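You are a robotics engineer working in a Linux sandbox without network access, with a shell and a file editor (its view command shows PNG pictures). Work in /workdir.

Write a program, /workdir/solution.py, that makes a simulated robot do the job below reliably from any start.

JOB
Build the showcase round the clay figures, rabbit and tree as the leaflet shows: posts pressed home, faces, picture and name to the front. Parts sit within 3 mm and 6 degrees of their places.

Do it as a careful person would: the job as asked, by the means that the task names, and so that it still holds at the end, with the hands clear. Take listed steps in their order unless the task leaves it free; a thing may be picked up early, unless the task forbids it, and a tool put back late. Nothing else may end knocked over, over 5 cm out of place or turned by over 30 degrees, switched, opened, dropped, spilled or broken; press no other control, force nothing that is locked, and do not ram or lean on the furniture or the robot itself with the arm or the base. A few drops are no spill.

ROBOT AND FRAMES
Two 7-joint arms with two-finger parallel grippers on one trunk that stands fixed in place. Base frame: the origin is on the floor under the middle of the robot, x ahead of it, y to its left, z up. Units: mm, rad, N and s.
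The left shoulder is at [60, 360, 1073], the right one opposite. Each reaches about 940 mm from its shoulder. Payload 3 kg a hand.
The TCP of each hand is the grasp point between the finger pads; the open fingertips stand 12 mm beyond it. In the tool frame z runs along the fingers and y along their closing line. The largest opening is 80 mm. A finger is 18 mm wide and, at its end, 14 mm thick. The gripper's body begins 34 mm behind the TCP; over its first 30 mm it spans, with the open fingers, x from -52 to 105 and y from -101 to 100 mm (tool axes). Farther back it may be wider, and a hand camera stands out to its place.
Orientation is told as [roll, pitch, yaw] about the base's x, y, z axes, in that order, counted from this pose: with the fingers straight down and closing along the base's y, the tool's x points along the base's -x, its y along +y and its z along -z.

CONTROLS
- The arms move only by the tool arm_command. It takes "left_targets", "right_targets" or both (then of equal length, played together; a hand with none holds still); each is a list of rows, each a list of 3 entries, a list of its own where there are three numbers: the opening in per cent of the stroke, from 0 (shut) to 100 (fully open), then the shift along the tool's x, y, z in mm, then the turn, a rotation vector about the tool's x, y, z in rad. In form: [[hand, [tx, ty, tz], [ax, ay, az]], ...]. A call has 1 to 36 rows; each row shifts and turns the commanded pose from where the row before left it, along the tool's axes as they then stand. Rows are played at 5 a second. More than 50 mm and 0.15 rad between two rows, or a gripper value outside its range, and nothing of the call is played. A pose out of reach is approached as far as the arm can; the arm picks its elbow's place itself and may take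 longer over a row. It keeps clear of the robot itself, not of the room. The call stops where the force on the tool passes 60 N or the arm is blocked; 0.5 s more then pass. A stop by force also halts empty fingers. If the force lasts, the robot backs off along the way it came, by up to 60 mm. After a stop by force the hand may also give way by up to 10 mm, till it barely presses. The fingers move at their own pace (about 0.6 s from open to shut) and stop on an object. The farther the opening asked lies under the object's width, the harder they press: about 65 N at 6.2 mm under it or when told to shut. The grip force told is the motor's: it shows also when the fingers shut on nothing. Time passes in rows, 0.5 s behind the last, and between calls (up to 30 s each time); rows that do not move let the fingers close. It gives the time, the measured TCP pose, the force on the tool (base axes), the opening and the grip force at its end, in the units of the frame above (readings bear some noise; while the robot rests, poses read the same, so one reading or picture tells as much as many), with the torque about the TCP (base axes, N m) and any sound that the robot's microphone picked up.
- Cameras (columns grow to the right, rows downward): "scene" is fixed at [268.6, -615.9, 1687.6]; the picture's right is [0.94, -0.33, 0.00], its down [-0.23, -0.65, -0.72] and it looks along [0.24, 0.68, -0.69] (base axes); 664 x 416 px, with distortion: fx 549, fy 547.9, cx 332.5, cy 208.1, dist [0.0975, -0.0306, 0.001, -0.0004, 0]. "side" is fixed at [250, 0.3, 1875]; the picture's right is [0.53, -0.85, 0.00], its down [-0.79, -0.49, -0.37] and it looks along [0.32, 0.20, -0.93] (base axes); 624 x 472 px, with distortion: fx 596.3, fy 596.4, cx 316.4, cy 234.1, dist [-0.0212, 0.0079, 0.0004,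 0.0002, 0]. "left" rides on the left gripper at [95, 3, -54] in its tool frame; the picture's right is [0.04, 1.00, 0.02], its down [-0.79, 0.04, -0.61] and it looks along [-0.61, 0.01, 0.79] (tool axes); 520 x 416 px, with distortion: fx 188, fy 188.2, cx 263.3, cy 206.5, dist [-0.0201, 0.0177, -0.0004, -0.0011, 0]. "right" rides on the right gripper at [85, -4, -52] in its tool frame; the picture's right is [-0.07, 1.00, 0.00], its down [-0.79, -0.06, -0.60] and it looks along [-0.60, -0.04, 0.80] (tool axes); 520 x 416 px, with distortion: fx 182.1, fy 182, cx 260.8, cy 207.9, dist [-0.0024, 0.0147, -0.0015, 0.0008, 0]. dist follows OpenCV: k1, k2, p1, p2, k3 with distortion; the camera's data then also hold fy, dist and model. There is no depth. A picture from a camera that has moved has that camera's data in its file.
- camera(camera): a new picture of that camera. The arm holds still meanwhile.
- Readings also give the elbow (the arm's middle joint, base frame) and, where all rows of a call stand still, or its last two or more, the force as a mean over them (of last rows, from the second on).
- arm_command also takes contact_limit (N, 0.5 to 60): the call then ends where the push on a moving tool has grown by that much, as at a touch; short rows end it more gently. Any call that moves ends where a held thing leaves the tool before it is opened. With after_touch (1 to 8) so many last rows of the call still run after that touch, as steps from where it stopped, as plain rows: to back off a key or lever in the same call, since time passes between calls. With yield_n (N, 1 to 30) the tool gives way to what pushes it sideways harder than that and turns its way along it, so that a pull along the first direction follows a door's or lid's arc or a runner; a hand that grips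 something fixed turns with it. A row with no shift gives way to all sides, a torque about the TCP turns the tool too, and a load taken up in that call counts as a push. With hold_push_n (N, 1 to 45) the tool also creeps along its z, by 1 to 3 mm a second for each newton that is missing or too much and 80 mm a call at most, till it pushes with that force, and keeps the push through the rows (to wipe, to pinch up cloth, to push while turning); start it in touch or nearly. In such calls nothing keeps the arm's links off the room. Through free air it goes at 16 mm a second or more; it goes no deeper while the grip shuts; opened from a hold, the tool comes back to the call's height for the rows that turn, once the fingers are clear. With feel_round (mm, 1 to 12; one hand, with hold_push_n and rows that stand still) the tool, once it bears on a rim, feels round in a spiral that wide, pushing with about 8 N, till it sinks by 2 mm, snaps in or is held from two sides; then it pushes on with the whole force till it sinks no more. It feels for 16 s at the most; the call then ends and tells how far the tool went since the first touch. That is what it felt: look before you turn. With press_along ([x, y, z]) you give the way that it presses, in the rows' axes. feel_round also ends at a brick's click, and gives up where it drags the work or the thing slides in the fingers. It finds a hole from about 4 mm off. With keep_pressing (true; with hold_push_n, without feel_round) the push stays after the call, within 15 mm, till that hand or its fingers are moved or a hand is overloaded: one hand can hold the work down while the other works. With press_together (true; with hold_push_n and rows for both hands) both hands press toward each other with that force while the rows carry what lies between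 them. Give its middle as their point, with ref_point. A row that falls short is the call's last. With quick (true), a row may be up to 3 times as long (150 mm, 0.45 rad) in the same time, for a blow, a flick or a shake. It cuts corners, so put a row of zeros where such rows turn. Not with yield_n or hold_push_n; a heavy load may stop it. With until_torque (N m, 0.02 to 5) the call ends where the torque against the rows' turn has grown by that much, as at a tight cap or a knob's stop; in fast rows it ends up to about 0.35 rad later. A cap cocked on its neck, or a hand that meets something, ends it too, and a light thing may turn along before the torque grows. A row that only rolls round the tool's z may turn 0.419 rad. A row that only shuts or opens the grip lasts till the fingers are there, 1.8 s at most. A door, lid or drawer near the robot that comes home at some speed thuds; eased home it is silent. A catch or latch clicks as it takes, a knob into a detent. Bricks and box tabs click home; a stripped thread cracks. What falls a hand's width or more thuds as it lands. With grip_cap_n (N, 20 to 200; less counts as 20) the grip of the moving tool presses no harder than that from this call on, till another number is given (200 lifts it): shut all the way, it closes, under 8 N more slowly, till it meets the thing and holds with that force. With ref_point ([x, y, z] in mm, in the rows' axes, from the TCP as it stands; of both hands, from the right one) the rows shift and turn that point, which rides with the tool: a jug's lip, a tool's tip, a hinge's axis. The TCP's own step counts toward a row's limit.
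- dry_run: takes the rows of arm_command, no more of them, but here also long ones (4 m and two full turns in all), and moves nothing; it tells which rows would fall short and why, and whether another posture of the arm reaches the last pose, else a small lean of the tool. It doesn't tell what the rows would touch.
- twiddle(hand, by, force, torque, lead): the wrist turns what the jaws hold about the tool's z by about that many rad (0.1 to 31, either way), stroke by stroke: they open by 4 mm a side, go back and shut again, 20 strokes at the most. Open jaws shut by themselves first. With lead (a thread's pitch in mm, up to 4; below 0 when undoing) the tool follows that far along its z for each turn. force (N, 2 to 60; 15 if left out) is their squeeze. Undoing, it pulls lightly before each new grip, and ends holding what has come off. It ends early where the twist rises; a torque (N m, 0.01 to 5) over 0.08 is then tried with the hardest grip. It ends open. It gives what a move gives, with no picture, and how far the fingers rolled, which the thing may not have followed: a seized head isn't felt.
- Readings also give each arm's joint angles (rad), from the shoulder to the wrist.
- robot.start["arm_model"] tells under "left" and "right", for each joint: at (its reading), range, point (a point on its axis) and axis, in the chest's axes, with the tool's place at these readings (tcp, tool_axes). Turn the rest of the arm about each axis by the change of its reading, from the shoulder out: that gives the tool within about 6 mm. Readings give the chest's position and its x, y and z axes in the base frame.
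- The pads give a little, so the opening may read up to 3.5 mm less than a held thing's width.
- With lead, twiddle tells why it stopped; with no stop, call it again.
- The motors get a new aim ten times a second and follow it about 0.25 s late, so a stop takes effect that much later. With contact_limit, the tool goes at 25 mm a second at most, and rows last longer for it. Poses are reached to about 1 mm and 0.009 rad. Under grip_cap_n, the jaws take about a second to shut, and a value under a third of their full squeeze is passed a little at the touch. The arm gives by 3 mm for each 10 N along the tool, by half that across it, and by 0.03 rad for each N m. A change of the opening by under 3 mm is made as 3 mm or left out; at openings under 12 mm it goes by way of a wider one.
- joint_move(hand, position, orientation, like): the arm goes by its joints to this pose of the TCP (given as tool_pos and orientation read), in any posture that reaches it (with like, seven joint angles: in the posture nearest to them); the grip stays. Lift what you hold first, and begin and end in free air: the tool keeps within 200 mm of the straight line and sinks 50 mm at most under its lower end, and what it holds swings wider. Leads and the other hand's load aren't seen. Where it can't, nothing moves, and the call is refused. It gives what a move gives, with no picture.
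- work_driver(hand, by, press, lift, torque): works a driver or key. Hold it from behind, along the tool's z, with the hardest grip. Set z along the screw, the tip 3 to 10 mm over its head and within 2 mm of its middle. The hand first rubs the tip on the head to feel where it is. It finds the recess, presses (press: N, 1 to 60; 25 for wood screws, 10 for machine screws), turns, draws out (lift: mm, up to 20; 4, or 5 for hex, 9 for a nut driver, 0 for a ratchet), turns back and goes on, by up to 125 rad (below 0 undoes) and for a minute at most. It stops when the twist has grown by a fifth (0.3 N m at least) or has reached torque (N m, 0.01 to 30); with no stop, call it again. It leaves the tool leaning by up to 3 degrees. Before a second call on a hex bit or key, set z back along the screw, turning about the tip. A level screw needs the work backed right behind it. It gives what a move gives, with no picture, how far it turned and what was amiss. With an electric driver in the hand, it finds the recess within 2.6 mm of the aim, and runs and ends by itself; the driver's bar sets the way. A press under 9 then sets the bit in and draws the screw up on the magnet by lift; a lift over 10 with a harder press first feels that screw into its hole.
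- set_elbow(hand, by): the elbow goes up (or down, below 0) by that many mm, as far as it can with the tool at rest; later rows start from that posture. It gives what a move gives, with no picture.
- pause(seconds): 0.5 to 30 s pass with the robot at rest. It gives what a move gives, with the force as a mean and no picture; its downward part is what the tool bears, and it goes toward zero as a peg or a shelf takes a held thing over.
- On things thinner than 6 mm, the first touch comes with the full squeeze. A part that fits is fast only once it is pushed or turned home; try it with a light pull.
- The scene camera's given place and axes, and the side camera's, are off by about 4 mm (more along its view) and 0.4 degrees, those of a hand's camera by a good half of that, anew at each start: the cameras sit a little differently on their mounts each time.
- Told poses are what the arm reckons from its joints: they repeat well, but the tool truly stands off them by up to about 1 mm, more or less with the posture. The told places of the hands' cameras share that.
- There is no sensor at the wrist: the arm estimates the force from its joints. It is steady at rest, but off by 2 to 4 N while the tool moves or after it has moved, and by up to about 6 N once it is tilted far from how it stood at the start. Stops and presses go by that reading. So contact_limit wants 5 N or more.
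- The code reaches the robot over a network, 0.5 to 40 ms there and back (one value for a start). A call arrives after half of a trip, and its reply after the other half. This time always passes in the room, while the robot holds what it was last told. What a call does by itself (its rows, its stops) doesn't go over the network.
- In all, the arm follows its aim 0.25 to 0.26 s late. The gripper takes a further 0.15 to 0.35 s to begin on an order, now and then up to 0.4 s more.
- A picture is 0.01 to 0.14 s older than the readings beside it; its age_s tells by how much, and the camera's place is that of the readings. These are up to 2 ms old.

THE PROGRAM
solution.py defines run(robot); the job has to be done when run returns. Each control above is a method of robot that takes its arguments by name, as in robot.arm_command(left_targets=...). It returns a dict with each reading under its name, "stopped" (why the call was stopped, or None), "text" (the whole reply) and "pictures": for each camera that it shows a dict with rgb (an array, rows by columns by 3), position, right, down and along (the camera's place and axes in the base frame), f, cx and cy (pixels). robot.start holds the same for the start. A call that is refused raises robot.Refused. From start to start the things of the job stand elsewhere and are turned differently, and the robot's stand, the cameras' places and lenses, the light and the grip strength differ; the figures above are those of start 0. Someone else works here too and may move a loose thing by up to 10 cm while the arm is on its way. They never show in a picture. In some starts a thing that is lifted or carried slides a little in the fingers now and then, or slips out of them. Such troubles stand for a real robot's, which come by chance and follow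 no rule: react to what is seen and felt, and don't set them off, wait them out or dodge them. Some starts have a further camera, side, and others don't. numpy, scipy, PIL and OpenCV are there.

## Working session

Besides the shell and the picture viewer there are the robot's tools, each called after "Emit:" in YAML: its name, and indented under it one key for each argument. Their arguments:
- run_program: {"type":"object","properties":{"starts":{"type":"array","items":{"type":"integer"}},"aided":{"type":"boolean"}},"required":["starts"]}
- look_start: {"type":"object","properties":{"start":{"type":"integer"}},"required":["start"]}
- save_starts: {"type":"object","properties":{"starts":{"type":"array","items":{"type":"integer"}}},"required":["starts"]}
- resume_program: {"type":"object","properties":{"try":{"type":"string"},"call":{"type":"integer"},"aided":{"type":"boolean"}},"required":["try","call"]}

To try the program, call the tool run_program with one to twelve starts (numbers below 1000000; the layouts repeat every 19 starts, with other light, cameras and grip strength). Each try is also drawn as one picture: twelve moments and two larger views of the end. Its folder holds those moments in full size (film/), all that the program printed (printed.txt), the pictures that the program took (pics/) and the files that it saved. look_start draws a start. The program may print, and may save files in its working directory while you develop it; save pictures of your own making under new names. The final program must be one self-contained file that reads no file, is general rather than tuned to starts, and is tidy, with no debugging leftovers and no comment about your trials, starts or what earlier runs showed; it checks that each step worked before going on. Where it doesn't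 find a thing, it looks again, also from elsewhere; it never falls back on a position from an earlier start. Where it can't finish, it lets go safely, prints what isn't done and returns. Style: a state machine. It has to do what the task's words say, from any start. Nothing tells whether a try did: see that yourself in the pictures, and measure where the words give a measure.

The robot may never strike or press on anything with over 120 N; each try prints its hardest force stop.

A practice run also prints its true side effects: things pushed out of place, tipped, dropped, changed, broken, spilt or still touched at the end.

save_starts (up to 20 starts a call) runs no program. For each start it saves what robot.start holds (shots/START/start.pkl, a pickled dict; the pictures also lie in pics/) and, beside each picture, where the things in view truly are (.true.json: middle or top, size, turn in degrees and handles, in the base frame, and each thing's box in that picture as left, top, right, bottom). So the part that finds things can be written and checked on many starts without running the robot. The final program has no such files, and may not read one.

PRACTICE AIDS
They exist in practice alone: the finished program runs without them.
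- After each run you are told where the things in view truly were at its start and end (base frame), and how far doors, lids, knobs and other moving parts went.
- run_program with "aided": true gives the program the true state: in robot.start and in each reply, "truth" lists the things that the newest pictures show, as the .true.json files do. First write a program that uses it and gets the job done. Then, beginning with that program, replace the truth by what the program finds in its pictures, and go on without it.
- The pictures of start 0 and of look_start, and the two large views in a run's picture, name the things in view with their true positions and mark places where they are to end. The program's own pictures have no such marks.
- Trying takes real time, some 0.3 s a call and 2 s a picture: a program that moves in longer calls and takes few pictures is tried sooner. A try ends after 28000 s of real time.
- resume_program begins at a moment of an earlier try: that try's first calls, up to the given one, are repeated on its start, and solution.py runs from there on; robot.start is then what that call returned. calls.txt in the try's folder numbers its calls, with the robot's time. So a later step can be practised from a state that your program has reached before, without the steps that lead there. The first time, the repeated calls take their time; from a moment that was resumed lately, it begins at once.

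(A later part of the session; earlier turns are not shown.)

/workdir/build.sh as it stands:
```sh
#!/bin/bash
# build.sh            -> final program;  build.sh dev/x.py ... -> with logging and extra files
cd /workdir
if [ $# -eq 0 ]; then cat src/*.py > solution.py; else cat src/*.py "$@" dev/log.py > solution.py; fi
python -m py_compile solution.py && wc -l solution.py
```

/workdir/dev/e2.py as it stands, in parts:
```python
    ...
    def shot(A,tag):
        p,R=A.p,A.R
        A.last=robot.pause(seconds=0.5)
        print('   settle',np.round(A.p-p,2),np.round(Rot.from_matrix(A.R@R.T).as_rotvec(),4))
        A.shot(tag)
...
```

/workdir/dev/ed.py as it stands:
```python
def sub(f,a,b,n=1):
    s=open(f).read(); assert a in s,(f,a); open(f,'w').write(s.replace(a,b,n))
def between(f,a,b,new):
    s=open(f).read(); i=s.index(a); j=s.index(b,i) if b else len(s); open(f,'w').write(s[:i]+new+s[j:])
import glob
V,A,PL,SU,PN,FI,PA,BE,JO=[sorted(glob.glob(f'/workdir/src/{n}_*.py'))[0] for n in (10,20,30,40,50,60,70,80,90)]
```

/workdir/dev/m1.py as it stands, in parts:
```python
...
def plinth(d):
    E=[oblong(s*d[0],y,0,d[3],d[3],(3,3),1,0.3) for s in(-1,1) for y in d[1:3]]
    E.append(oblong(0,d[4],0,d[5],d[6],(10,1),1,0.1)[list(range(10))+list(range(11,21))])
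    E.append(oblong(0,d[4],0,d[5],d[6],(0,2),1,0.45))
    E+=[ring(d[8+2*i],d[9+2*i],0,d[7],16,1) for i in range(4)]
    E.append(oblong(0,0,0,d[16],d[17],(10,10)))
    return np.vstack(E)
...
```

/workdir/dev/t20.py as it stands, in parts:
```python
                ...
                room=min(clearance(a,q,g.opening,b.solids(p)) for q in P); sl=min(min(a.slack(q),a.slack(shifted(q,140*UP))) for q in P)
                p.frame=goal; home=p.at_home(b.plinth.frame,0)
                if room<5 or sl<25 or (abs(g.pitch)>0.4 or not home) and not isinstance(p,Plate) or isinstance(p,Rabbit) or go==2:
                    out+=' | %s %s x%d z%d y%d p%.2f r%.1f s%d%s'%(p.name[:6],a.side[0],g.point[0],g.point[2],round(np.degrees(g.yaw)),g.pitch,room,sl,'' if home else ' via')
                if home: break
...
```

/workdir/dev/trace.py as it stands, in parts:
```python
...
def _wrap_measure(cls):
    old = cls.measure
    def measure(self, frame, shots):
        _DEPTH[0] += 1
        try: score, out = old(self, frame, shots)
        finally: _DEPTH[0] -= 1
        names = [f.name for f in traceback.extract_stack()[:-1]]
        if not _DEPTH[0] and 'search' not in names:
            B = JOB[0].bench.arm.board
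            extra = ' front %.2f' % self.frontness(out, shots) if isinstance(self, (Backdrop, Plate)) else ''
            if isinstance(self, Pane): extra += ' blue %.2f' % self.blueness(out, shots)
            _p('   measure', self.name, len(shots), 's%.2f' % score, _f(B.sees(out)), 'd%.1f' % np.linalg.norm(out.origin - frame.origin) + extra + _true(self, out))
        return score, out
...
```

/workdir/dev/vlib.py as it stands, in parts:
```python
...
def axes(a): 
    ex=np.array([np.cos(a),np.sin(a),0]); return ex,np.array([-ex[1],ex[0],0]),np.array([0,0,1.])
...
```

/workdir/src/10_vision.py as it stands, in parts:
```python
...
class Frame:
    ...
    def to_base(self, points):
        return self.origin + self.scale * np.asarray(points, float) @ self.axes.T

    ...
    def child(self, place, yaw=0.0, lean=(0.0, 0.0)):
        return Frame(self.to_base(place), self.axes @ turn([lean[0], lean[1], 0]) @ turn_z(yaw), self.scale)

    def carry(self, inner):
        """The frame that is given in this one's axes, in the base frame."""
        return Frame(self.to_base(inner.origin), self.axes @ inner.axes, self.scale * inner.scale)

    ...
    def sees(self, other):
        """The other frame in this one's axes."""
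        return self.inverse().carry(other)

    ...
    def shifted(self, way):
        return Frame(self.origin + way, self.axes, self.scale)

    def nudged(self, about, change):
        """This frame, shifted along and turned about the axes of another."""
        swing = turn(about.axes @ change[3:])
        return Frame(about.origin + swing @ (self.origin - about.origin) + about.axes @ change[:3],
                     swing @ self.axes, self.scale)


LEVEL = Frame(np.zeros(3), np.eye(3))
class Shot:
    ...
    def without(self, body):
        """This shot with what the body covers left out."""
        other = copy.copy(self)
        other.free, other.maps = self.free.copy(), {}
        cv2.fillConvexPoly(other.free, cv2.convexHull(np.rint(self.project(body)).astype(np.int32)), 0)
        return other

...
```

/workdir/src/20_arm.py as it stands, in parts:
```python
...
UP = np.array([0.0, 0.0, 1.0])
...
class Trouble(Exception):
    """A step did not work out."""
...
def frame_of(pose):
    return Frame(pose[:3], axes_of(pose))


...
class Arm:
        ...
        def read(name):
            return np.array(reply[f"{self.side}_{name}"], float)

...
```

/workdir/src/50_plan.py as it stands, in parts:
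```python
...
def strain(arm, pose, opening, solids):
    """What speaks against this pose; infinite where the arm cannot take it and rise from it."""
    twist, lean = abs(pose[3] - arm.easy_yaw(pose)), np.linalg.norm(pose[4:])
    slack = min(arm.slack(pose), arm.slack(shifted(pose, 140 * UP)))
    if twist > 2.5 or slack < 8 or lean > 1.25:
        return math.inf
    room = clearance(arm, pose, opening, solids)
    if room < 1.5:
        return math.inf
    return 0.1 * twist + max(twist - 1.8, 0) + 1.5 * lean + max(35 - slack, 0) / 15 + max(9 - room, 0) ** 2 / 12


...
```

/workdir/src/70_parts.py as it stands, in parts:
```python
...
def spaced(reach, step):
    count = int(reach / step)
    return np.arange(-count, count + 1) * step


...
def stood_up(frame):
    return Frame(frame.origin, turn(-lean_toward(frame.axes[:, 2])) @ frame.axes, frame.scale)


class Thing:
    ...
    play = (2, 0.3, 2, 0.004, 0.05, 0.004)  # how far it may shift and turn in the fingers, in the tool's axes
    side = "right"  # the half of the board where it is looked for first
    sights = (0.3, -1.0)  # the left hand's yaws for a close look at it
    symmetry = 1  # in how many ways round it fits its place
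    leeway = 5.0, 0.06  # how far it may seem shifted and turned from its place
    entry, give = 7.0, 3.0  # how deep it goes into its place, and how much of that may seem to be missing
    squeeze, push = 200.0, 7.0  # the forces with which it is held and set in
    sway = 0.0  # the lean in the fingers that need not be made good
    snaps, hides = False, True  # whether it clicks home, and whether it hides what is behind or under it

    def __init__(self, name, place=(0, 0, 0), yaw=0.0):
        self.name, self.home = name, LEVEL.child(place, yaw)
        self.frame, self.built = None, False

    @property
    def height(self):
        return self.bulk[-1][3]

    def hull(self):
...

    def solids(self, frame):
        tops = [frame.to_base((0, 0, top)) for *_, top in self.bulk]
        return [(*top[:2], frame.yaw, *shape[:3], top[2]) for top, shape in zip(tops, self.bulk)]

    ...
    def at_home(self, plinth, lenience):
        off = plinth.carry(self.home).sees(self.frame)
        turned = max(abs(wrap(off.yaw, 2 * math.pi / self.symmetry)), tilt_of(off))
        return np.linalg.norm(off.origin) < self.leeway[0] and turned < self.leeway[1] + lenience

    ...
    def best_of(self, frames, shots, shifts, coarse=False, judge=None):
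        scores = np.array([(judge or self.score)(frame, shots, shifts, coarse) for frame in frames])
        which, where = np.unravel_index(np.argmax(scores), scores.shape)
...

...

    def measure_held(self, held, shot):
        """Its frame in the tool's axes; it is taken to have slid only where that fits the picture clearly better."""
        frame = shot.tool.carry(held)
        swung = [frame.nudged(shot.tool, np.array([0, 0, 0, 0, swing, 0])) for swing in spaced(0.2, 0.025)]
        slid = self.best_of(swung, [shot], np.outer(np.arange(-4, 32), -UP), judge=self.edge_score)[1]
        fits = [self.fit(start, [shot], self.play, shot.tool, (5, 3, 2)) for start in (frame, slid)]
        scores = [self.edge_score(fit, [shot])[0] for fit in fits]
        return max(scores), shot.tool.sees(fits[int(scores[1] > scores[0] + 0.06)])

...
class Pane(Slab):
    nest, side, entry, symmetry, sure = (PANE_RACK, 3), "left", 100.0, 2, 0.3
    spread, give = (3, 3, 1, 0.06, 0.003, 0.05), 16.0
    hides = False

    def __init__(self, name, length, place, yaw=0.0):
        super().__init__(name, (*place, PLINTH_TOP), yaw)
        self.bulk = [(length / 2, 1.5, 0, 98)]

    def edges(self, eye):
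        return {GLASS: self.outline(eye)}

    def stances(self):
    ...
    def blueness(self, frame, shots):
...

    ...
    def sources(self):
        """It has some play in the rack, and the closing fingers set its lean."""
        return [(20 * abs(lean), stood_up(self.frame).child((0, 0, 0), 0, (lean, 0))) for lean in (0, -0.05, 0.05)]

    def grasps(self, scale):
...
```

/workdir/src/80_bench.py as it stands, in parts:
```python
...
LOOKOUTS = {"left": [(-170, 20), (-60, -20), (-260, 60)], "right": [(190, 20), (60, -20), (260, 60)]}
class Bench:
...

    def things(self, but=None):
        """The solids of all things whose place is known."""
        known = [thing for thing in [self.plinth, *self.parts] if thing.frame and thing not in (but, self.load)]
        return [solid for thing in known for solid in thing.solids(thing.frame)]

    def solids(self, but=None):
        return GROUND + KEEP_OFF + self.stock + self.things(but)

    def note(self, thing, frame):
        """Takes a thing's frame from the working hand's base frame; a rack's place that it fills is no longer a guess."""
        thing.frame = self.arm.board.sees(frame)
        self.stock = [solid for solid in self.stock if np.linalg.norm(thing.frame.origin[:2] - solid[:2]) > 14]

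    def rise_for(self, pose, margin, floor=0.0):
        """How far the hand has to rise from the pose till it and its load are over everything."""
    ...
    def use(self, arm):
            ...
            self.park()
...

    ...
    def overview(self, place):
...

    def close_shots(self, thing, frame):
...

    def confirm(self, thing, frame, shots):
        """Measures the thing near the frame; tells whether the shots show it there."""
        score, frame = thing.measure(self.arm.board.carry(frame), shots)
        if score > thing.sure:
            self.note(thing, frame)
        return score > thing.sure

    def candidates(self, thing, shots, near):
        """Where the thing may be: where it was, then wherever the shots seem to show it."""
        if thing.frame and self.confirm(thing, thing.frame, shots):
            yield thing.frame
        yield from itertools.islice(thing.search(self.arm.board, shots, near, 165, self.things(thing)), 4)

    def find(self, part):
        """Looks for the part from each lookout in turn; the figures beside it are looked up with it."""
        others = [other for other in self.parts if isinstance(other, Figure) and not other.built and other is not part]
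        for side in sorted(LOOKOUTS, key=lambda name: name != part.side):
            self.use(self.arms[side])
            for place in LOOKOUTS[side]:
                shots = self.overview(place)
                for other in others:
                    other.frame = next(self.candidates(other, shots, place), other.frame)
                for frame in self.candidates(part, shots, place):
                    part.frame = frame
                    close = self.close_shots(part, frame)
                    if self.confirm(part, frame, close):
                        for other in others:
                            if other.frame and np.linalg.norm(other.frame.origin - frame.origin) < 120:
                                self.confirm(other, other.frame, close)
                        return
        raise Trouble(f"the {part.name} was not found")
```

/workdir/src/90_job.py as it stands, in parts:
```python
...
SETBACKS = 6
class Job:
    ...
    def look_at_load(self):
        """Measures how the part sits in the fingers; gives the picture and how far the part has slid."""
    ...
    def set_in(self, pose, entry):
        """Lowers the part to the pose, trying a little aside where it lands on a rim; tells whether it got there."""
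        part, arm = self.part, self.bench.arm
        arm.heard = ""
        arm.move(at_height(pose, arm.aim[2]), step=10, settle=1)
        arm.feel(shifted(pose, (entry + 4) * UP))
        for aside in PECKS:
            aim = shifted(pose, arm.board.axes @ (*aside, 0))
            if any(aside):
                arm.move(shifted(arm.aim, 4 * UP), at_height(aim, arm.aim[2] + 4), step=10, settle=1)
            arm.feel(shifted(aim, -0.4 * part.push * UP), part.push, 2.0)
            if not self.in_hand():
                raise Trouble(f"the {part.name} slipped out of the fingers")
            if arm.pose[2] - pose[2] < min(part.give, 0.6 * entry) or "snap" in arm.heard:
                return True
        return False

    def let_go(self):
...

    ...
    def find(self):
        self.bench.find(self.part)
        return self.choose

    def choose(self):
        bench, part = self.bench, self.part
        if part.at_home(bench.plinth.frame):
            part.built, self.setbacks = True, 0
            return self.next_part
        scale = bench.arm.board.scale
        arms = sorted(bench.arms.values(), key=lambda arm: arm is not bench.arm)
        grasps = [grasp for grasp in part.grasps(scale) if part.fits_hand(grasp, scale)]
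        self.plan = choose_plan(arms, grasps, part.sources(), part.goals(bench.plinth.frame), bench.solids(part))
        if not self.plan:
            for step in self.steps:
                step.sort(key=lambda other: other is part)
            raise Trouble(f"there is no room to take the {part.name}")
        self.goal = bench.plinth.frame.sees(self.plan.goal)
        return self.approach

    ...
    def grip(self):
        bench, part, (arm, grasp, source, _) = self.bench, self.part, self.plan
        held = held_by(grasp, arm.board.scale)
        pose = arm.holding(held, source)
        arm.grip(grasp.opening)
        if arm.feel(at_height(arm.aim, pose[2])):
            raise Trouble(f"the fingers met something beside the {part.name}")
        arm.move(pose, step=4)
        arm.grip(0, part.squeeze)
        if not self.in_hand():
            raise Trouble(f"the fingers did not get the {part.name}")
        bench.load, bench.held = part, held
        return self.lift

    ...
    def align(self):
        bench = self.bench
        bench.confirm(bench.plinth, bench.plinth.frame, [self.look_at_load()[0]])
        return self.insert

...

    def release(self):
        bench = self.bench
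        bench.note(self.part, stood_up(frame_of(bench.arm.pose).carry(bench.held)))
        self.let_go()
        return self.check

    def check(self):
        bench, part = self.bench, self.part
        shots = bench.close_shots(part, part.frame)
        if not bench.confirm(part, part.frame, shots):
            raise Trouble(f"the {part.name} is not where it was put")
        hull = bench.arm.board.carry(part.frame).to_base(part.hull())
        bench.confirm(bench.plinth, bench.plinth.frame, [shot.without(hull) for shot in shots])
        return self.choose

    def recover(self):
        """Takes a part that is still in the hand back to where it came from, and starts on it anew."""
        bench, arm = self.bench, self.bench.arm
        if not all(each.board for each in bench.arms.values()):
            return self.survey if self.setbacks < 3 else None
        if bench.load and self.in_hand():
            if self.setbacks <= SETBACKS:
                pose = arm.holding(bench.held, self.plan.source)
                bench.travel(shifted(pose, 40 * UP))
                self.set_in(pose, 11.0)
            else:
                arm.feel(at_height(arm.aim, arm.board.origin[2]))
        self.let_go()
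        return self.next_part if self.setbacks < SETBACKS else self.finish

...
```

View /workdir/v/a.png

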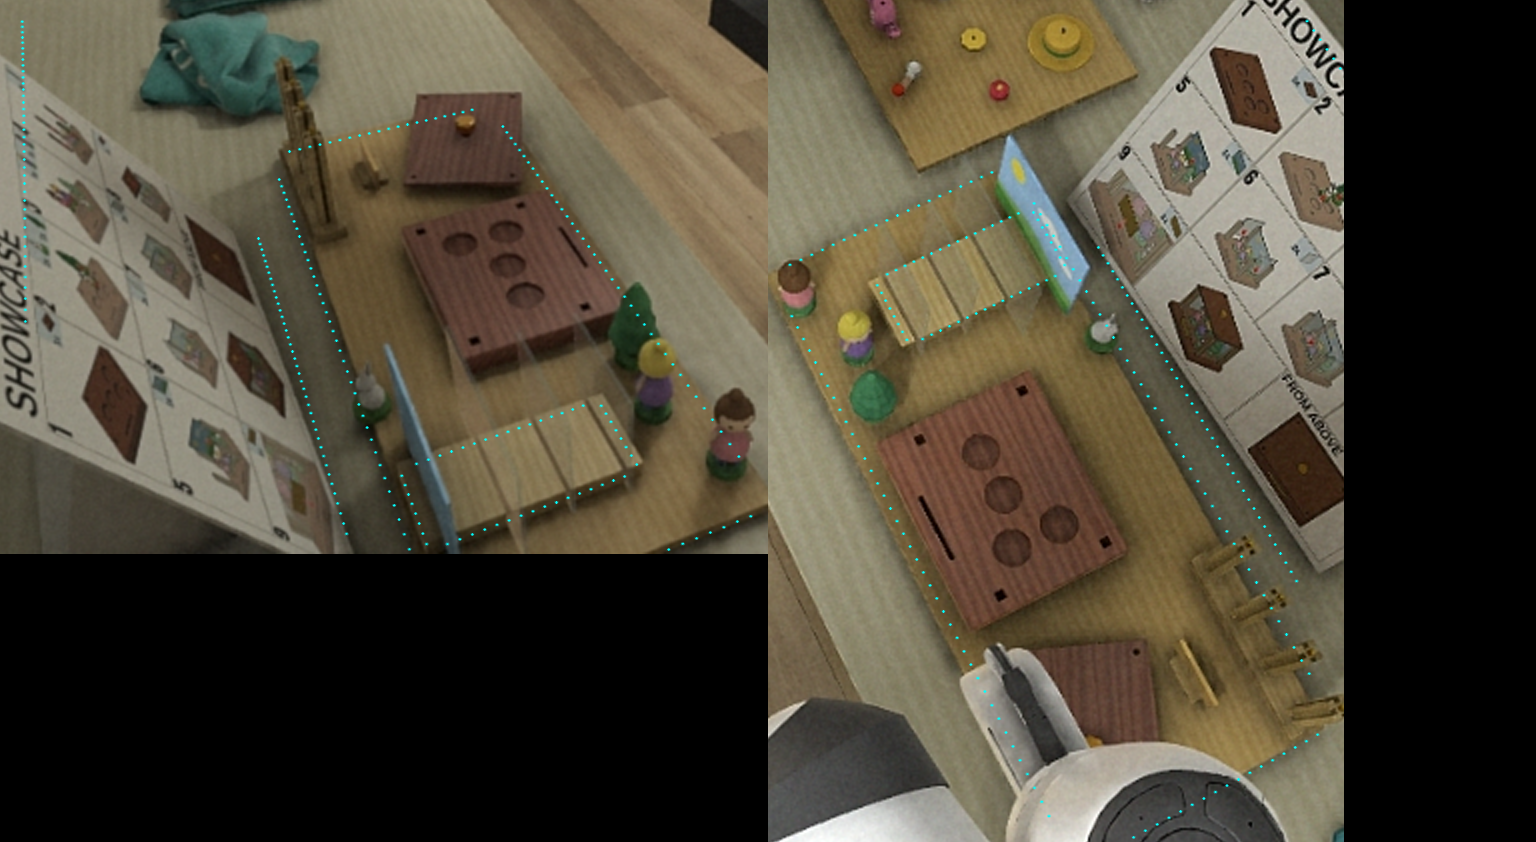

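```bash
cd /workdir && cat > /tmp/e.py <<'EOF'
exec(open('/workdir/dev/ed.py').read())
# ---- parts
sub(PA,"    snaps, hides = False, True  # whether it clicks home, and whether it hides what is behind or under it\n",
"    snaps, hides = False, True  # whether it clicks home, and whether it hides what is behind or under it\n    guided = False  # whether it is surely in its place once it has gone all the way in\n")
sub(PA,"    spread, give = (3, 3, 1, 0.06, 0.003, 0.05), 16.0\n    hides = False\n","    spread, give = (3, 3, 1, 0.06, 0.003, 0.05), 16.0\n    hides, guided = False, True\n")
sub(PA,'''    def measure_held(self, held, shot):
        """The hand's camera sees''','''    def measure(self, frame, shots):
        """It scores nothing where a pane of the other length fits better, or where it is painted and should not be."""
        score, frame = super().measure(frame, shots)
        other = Pane("other pane", 230 - 2 * self.bulk[0][0], (0, 0))
        rival = other.best_of([frame], shots, np.outer(spaced(25, 25), frame.axes[:, 0]) * frame.scale)[0]
        return score * (score > rival and (self.blueness(frame, shots) > 0.3) == self.hides), frame

    def measure_held(self, held, shot):
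        """The hand's camera sees''')
sub(PA,'''        """It has some play in the rack, and the closing fingers set its lean."""
        return [(20 * abs(lean), stood_up(self.frame).child((0, 0, 0), 0, (lean, 0))) for lean in (0, -0.05, 0.05)]
''','''        """It has some play in the rack; fingers that lean farther than that right it as it comes out."""
        def leant(lean):
            play = np.clip(lean, -0.07, 0.07)
            top = stood_up(self.frame).child((0, 0, 0), 0, (play, 0)).child((0, 0, 90), 0, (lean - play, 0))
            return top.child((0, 0, -90))

        return [(12 * abs(lean), leant(lean)) for lean in spaced(0.29, 0.07)]

    def goals(self, plinth):
        """Where the posts are in the fingers' way, it is left to slide the last bit."""
        return [(short / 2, goal.shifted(short * UP)) for _, goal in super().goals(plinth) for short in (0, 6, 12)]
''')
# ---- bench
between(BE,"    def things(","    def solids(",'''    def things(self, but=None):
        """The solids of all things whose place is known."""
        known = [thing for thing in [self.plinth, *self.parts] if thing.frame and thing not in (but, self.load)]
        return [solid for thing in known
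                for solid in thing.solids(self.plinth.frame.carry(thing.home) if thing.built else thing.frame)]

''')
sub(BE,"        thing.frame = self.arm.board.sees(frame)\n","""        thing.frame = self.arm.board.sees(frame)
        if thing is self.plinth:
            thing.frame = LEVEL.child(thing.frame.origin * (1, 1, 0), thing.frame.yaw)
""")
sub(BE,"self.things(thing)), 4)","self.things(thing)), 3)")
between(BE,"        for side in sorted(LOOKOUTS","",'''        tried = []
        for side in sorted(LOOKOUTS, key=lambda name: name != part.side):
            self.use(self.arms[side])
            for place in LOOKOUTS[side]:
                shots = self.overview(place)
                for other in others:
                    other.frame = next(self.candidates(other, shots, place), other.frame)
                for frame in self.candidates(part, shots, place):
                    if len(tried) > 7 or sum(np.linalg.norm(frame.origin - old) < 10 for old in tried) > 1:
                        continue
                    tried.append(frame.origin)
                    close = self.close_shots(part, frame)
                    if self.confirm(part, frame, close):
                        for other in others:
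                            if other.frame and np.linalg.norm(other.frame.origin - frame.origin) < 120:
                                self.confirm(other, other.frame, close)
                        return True
        return False
''')
# ---- job
sub(JO,'''        self.bench.find(self.part)
        return self.choose
''','''        if not self.bench.find(self.part):
            self.setbacks += SETBACKS // 2 - 1
            raise Trouble(f"the {self.part.name} was not found")
        return self.choose
''')
sub(JO,"part.at_home(bench.plinth.frame):","part.at_home(bench.plinth.frame, 0.01 * min(self.setbacks - 1, 4)):")
sub(JO,"        scale = bench.arm.board.scale\n        arms =","        if self.setbacks >= SETBACKS:\n            return self.finish\n        scale = bench.arm.board.scale\n        arms =")
sub(JO,"        bench.load, bench.held = part, held\n","""        miss = frame_of(arm.pose).sees(frame_of(pose))
        miss = np.r_[miss.origin, cv2.Rodrigues(miss.axes)[0].ravel()] * (1, 0, 1, 0, 1, 0)
        bench.load, bench.held = part, held.nudged(LEVEL, miss)
""")
sub(JO,"        bench.confirm(bench.plinth, bench.plinth.frame, [self.look_at_load()[0]])\n","""        shot = self.look_at_load()[0]
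        if np.linalg.norm(self.goal.origin[:2]) < 110:
            bench.confirm(bench.plinth, bench.plinth.frame, [shot])
""")
sub(JO,"-0.4 * part.push * UP","-0.6 * part.push * UP")
between(JO,"    def release(","    def recover(",'''    def release(self):
        bench, part = self.bench, self.part
        part.frame = bench.plinth.frame.carry(part.home if part.guided else self.goal)
        self.let_go()
        self.setbacks += 1
        return self.choose if part.guided else self.check

    def check(self):
        bench, part = self.bench, self.part
        shots = bench.close_shots(part, part.frame)
        hull = bench.arm.board.carry(part.frame).to_base(part.hull())
        bench.confirm(bench.plinth, bench.plinth.frame, [shot.without(hull) for shot in shots])
        if not bench.confirm(part, bench.plinth.frame.carry(self.goal), shots, 0.7):
            raise Trouble(f"the {part.name} is not where it was put")
        return self.choose

''')
between(BE,"    def confirm(","    def candidates(",'''    def confirm(self, thing, frame, shots, strictness=1.0):
        """Measures the thing near the frame; tells whether the shots show it there."""
        score, frame = thing.measure(self.arm.board.carry(frame), shots)
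        seen = score > strictness * thing.sure
        if seen:
            self.note(thing, frame)
        return seen

''')
sub(PN,"slack < 8 or","slack < 10 or")
sub(PN,"max(35 - slack, 0) / 15","max(35 - slack, 0) ** 2 / 150")
EOF
python /tmp/e.py && ./build.sh dev/trace.py; export OMP_NUM_THREADS=1; sed -i 's/p.frame=goal; home/p.frame=p.home if p.guided else goal; home/; s/g.pitch,room,sl,/g.pitch,tilt_of(src),room,sl,/; s/p%.2f r%.1f/p%.2f l%.2f r%.1f/; s/if room<5 or/if room<5 or tilt_of(src)>.01 or/' dev/t20.py; (python dev/t20.py 4 7 > /tmp/p1 & python dev/t20.py 11 12 > /tmp/p2; wait); cat /tmp/p1 /tmp/p2
```

```text
1700 solution.py
4(4) k0.93 | rabbit l x0 z38 y240 p0.15 l0.00 r4.0 s119 | pink f l x0 z61 y195 p0.00 l0.00 r7.8 s16 | post NONE | post NONE | post NONE | post r x0 z78 y270 p0.60 l0.00 r6.7 s23 | post NONE | post NONE | post r x0 z78 y90 p0.60 l0.00 r8.1 s23 | post NONE | post r x0 z78 y270 p0.75 l0.00 r3.2 s11 | post l x0 z78 y0 p-0.45 l0.00 r14.8 s30 | name p r x0 z22 y0 p0.00 l0.00 r18.0 s139 via
7(7) k1.01 | rabbit r x0 z21 y180 p0.00 l0.00 r9.1 s33 | backdr l x-12 z90 y-90 p0.00 l0.07 r7.4 s25 | name p r x0 z21 y0 p0.00 l0.00 r19.2 s296 via
11(11) k0.96 | rabbit r x0 z39 y180 p-0.90 l0.00 r2.8 s47 | pink f r x0 z61 y240 p0.60 l0.00 r7.9 s23 via | purple l x0 z61 y180 p0.15 l0.00 r15.6 s34 via | purple r x0 z61 y315 p-0.15 l0.00 r2.0 s50 | backdr r x50 z90 y90 p0.45 l0.21 r2.6 s18 | wide p NONE!!! | name p r x0 z22 y0 p0.00 l0.00 r18.3 s224 via
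12(12) k0.95 | rabbit l x0 z24 y345 p0.30 l0.00 r8.8 s30 | backdr r x12 z90 y90 p0.75 l0.00 r3.4 s24 | narrow l x12 z90 y-90 p0.30 l0.07 r11.1 s39 | wide p r x25 z90 y90 p0.60 l0.28 r9.1 s21 | name p r x0 z22 y0 p0.00 l0.00 r18.3 s237 via
```

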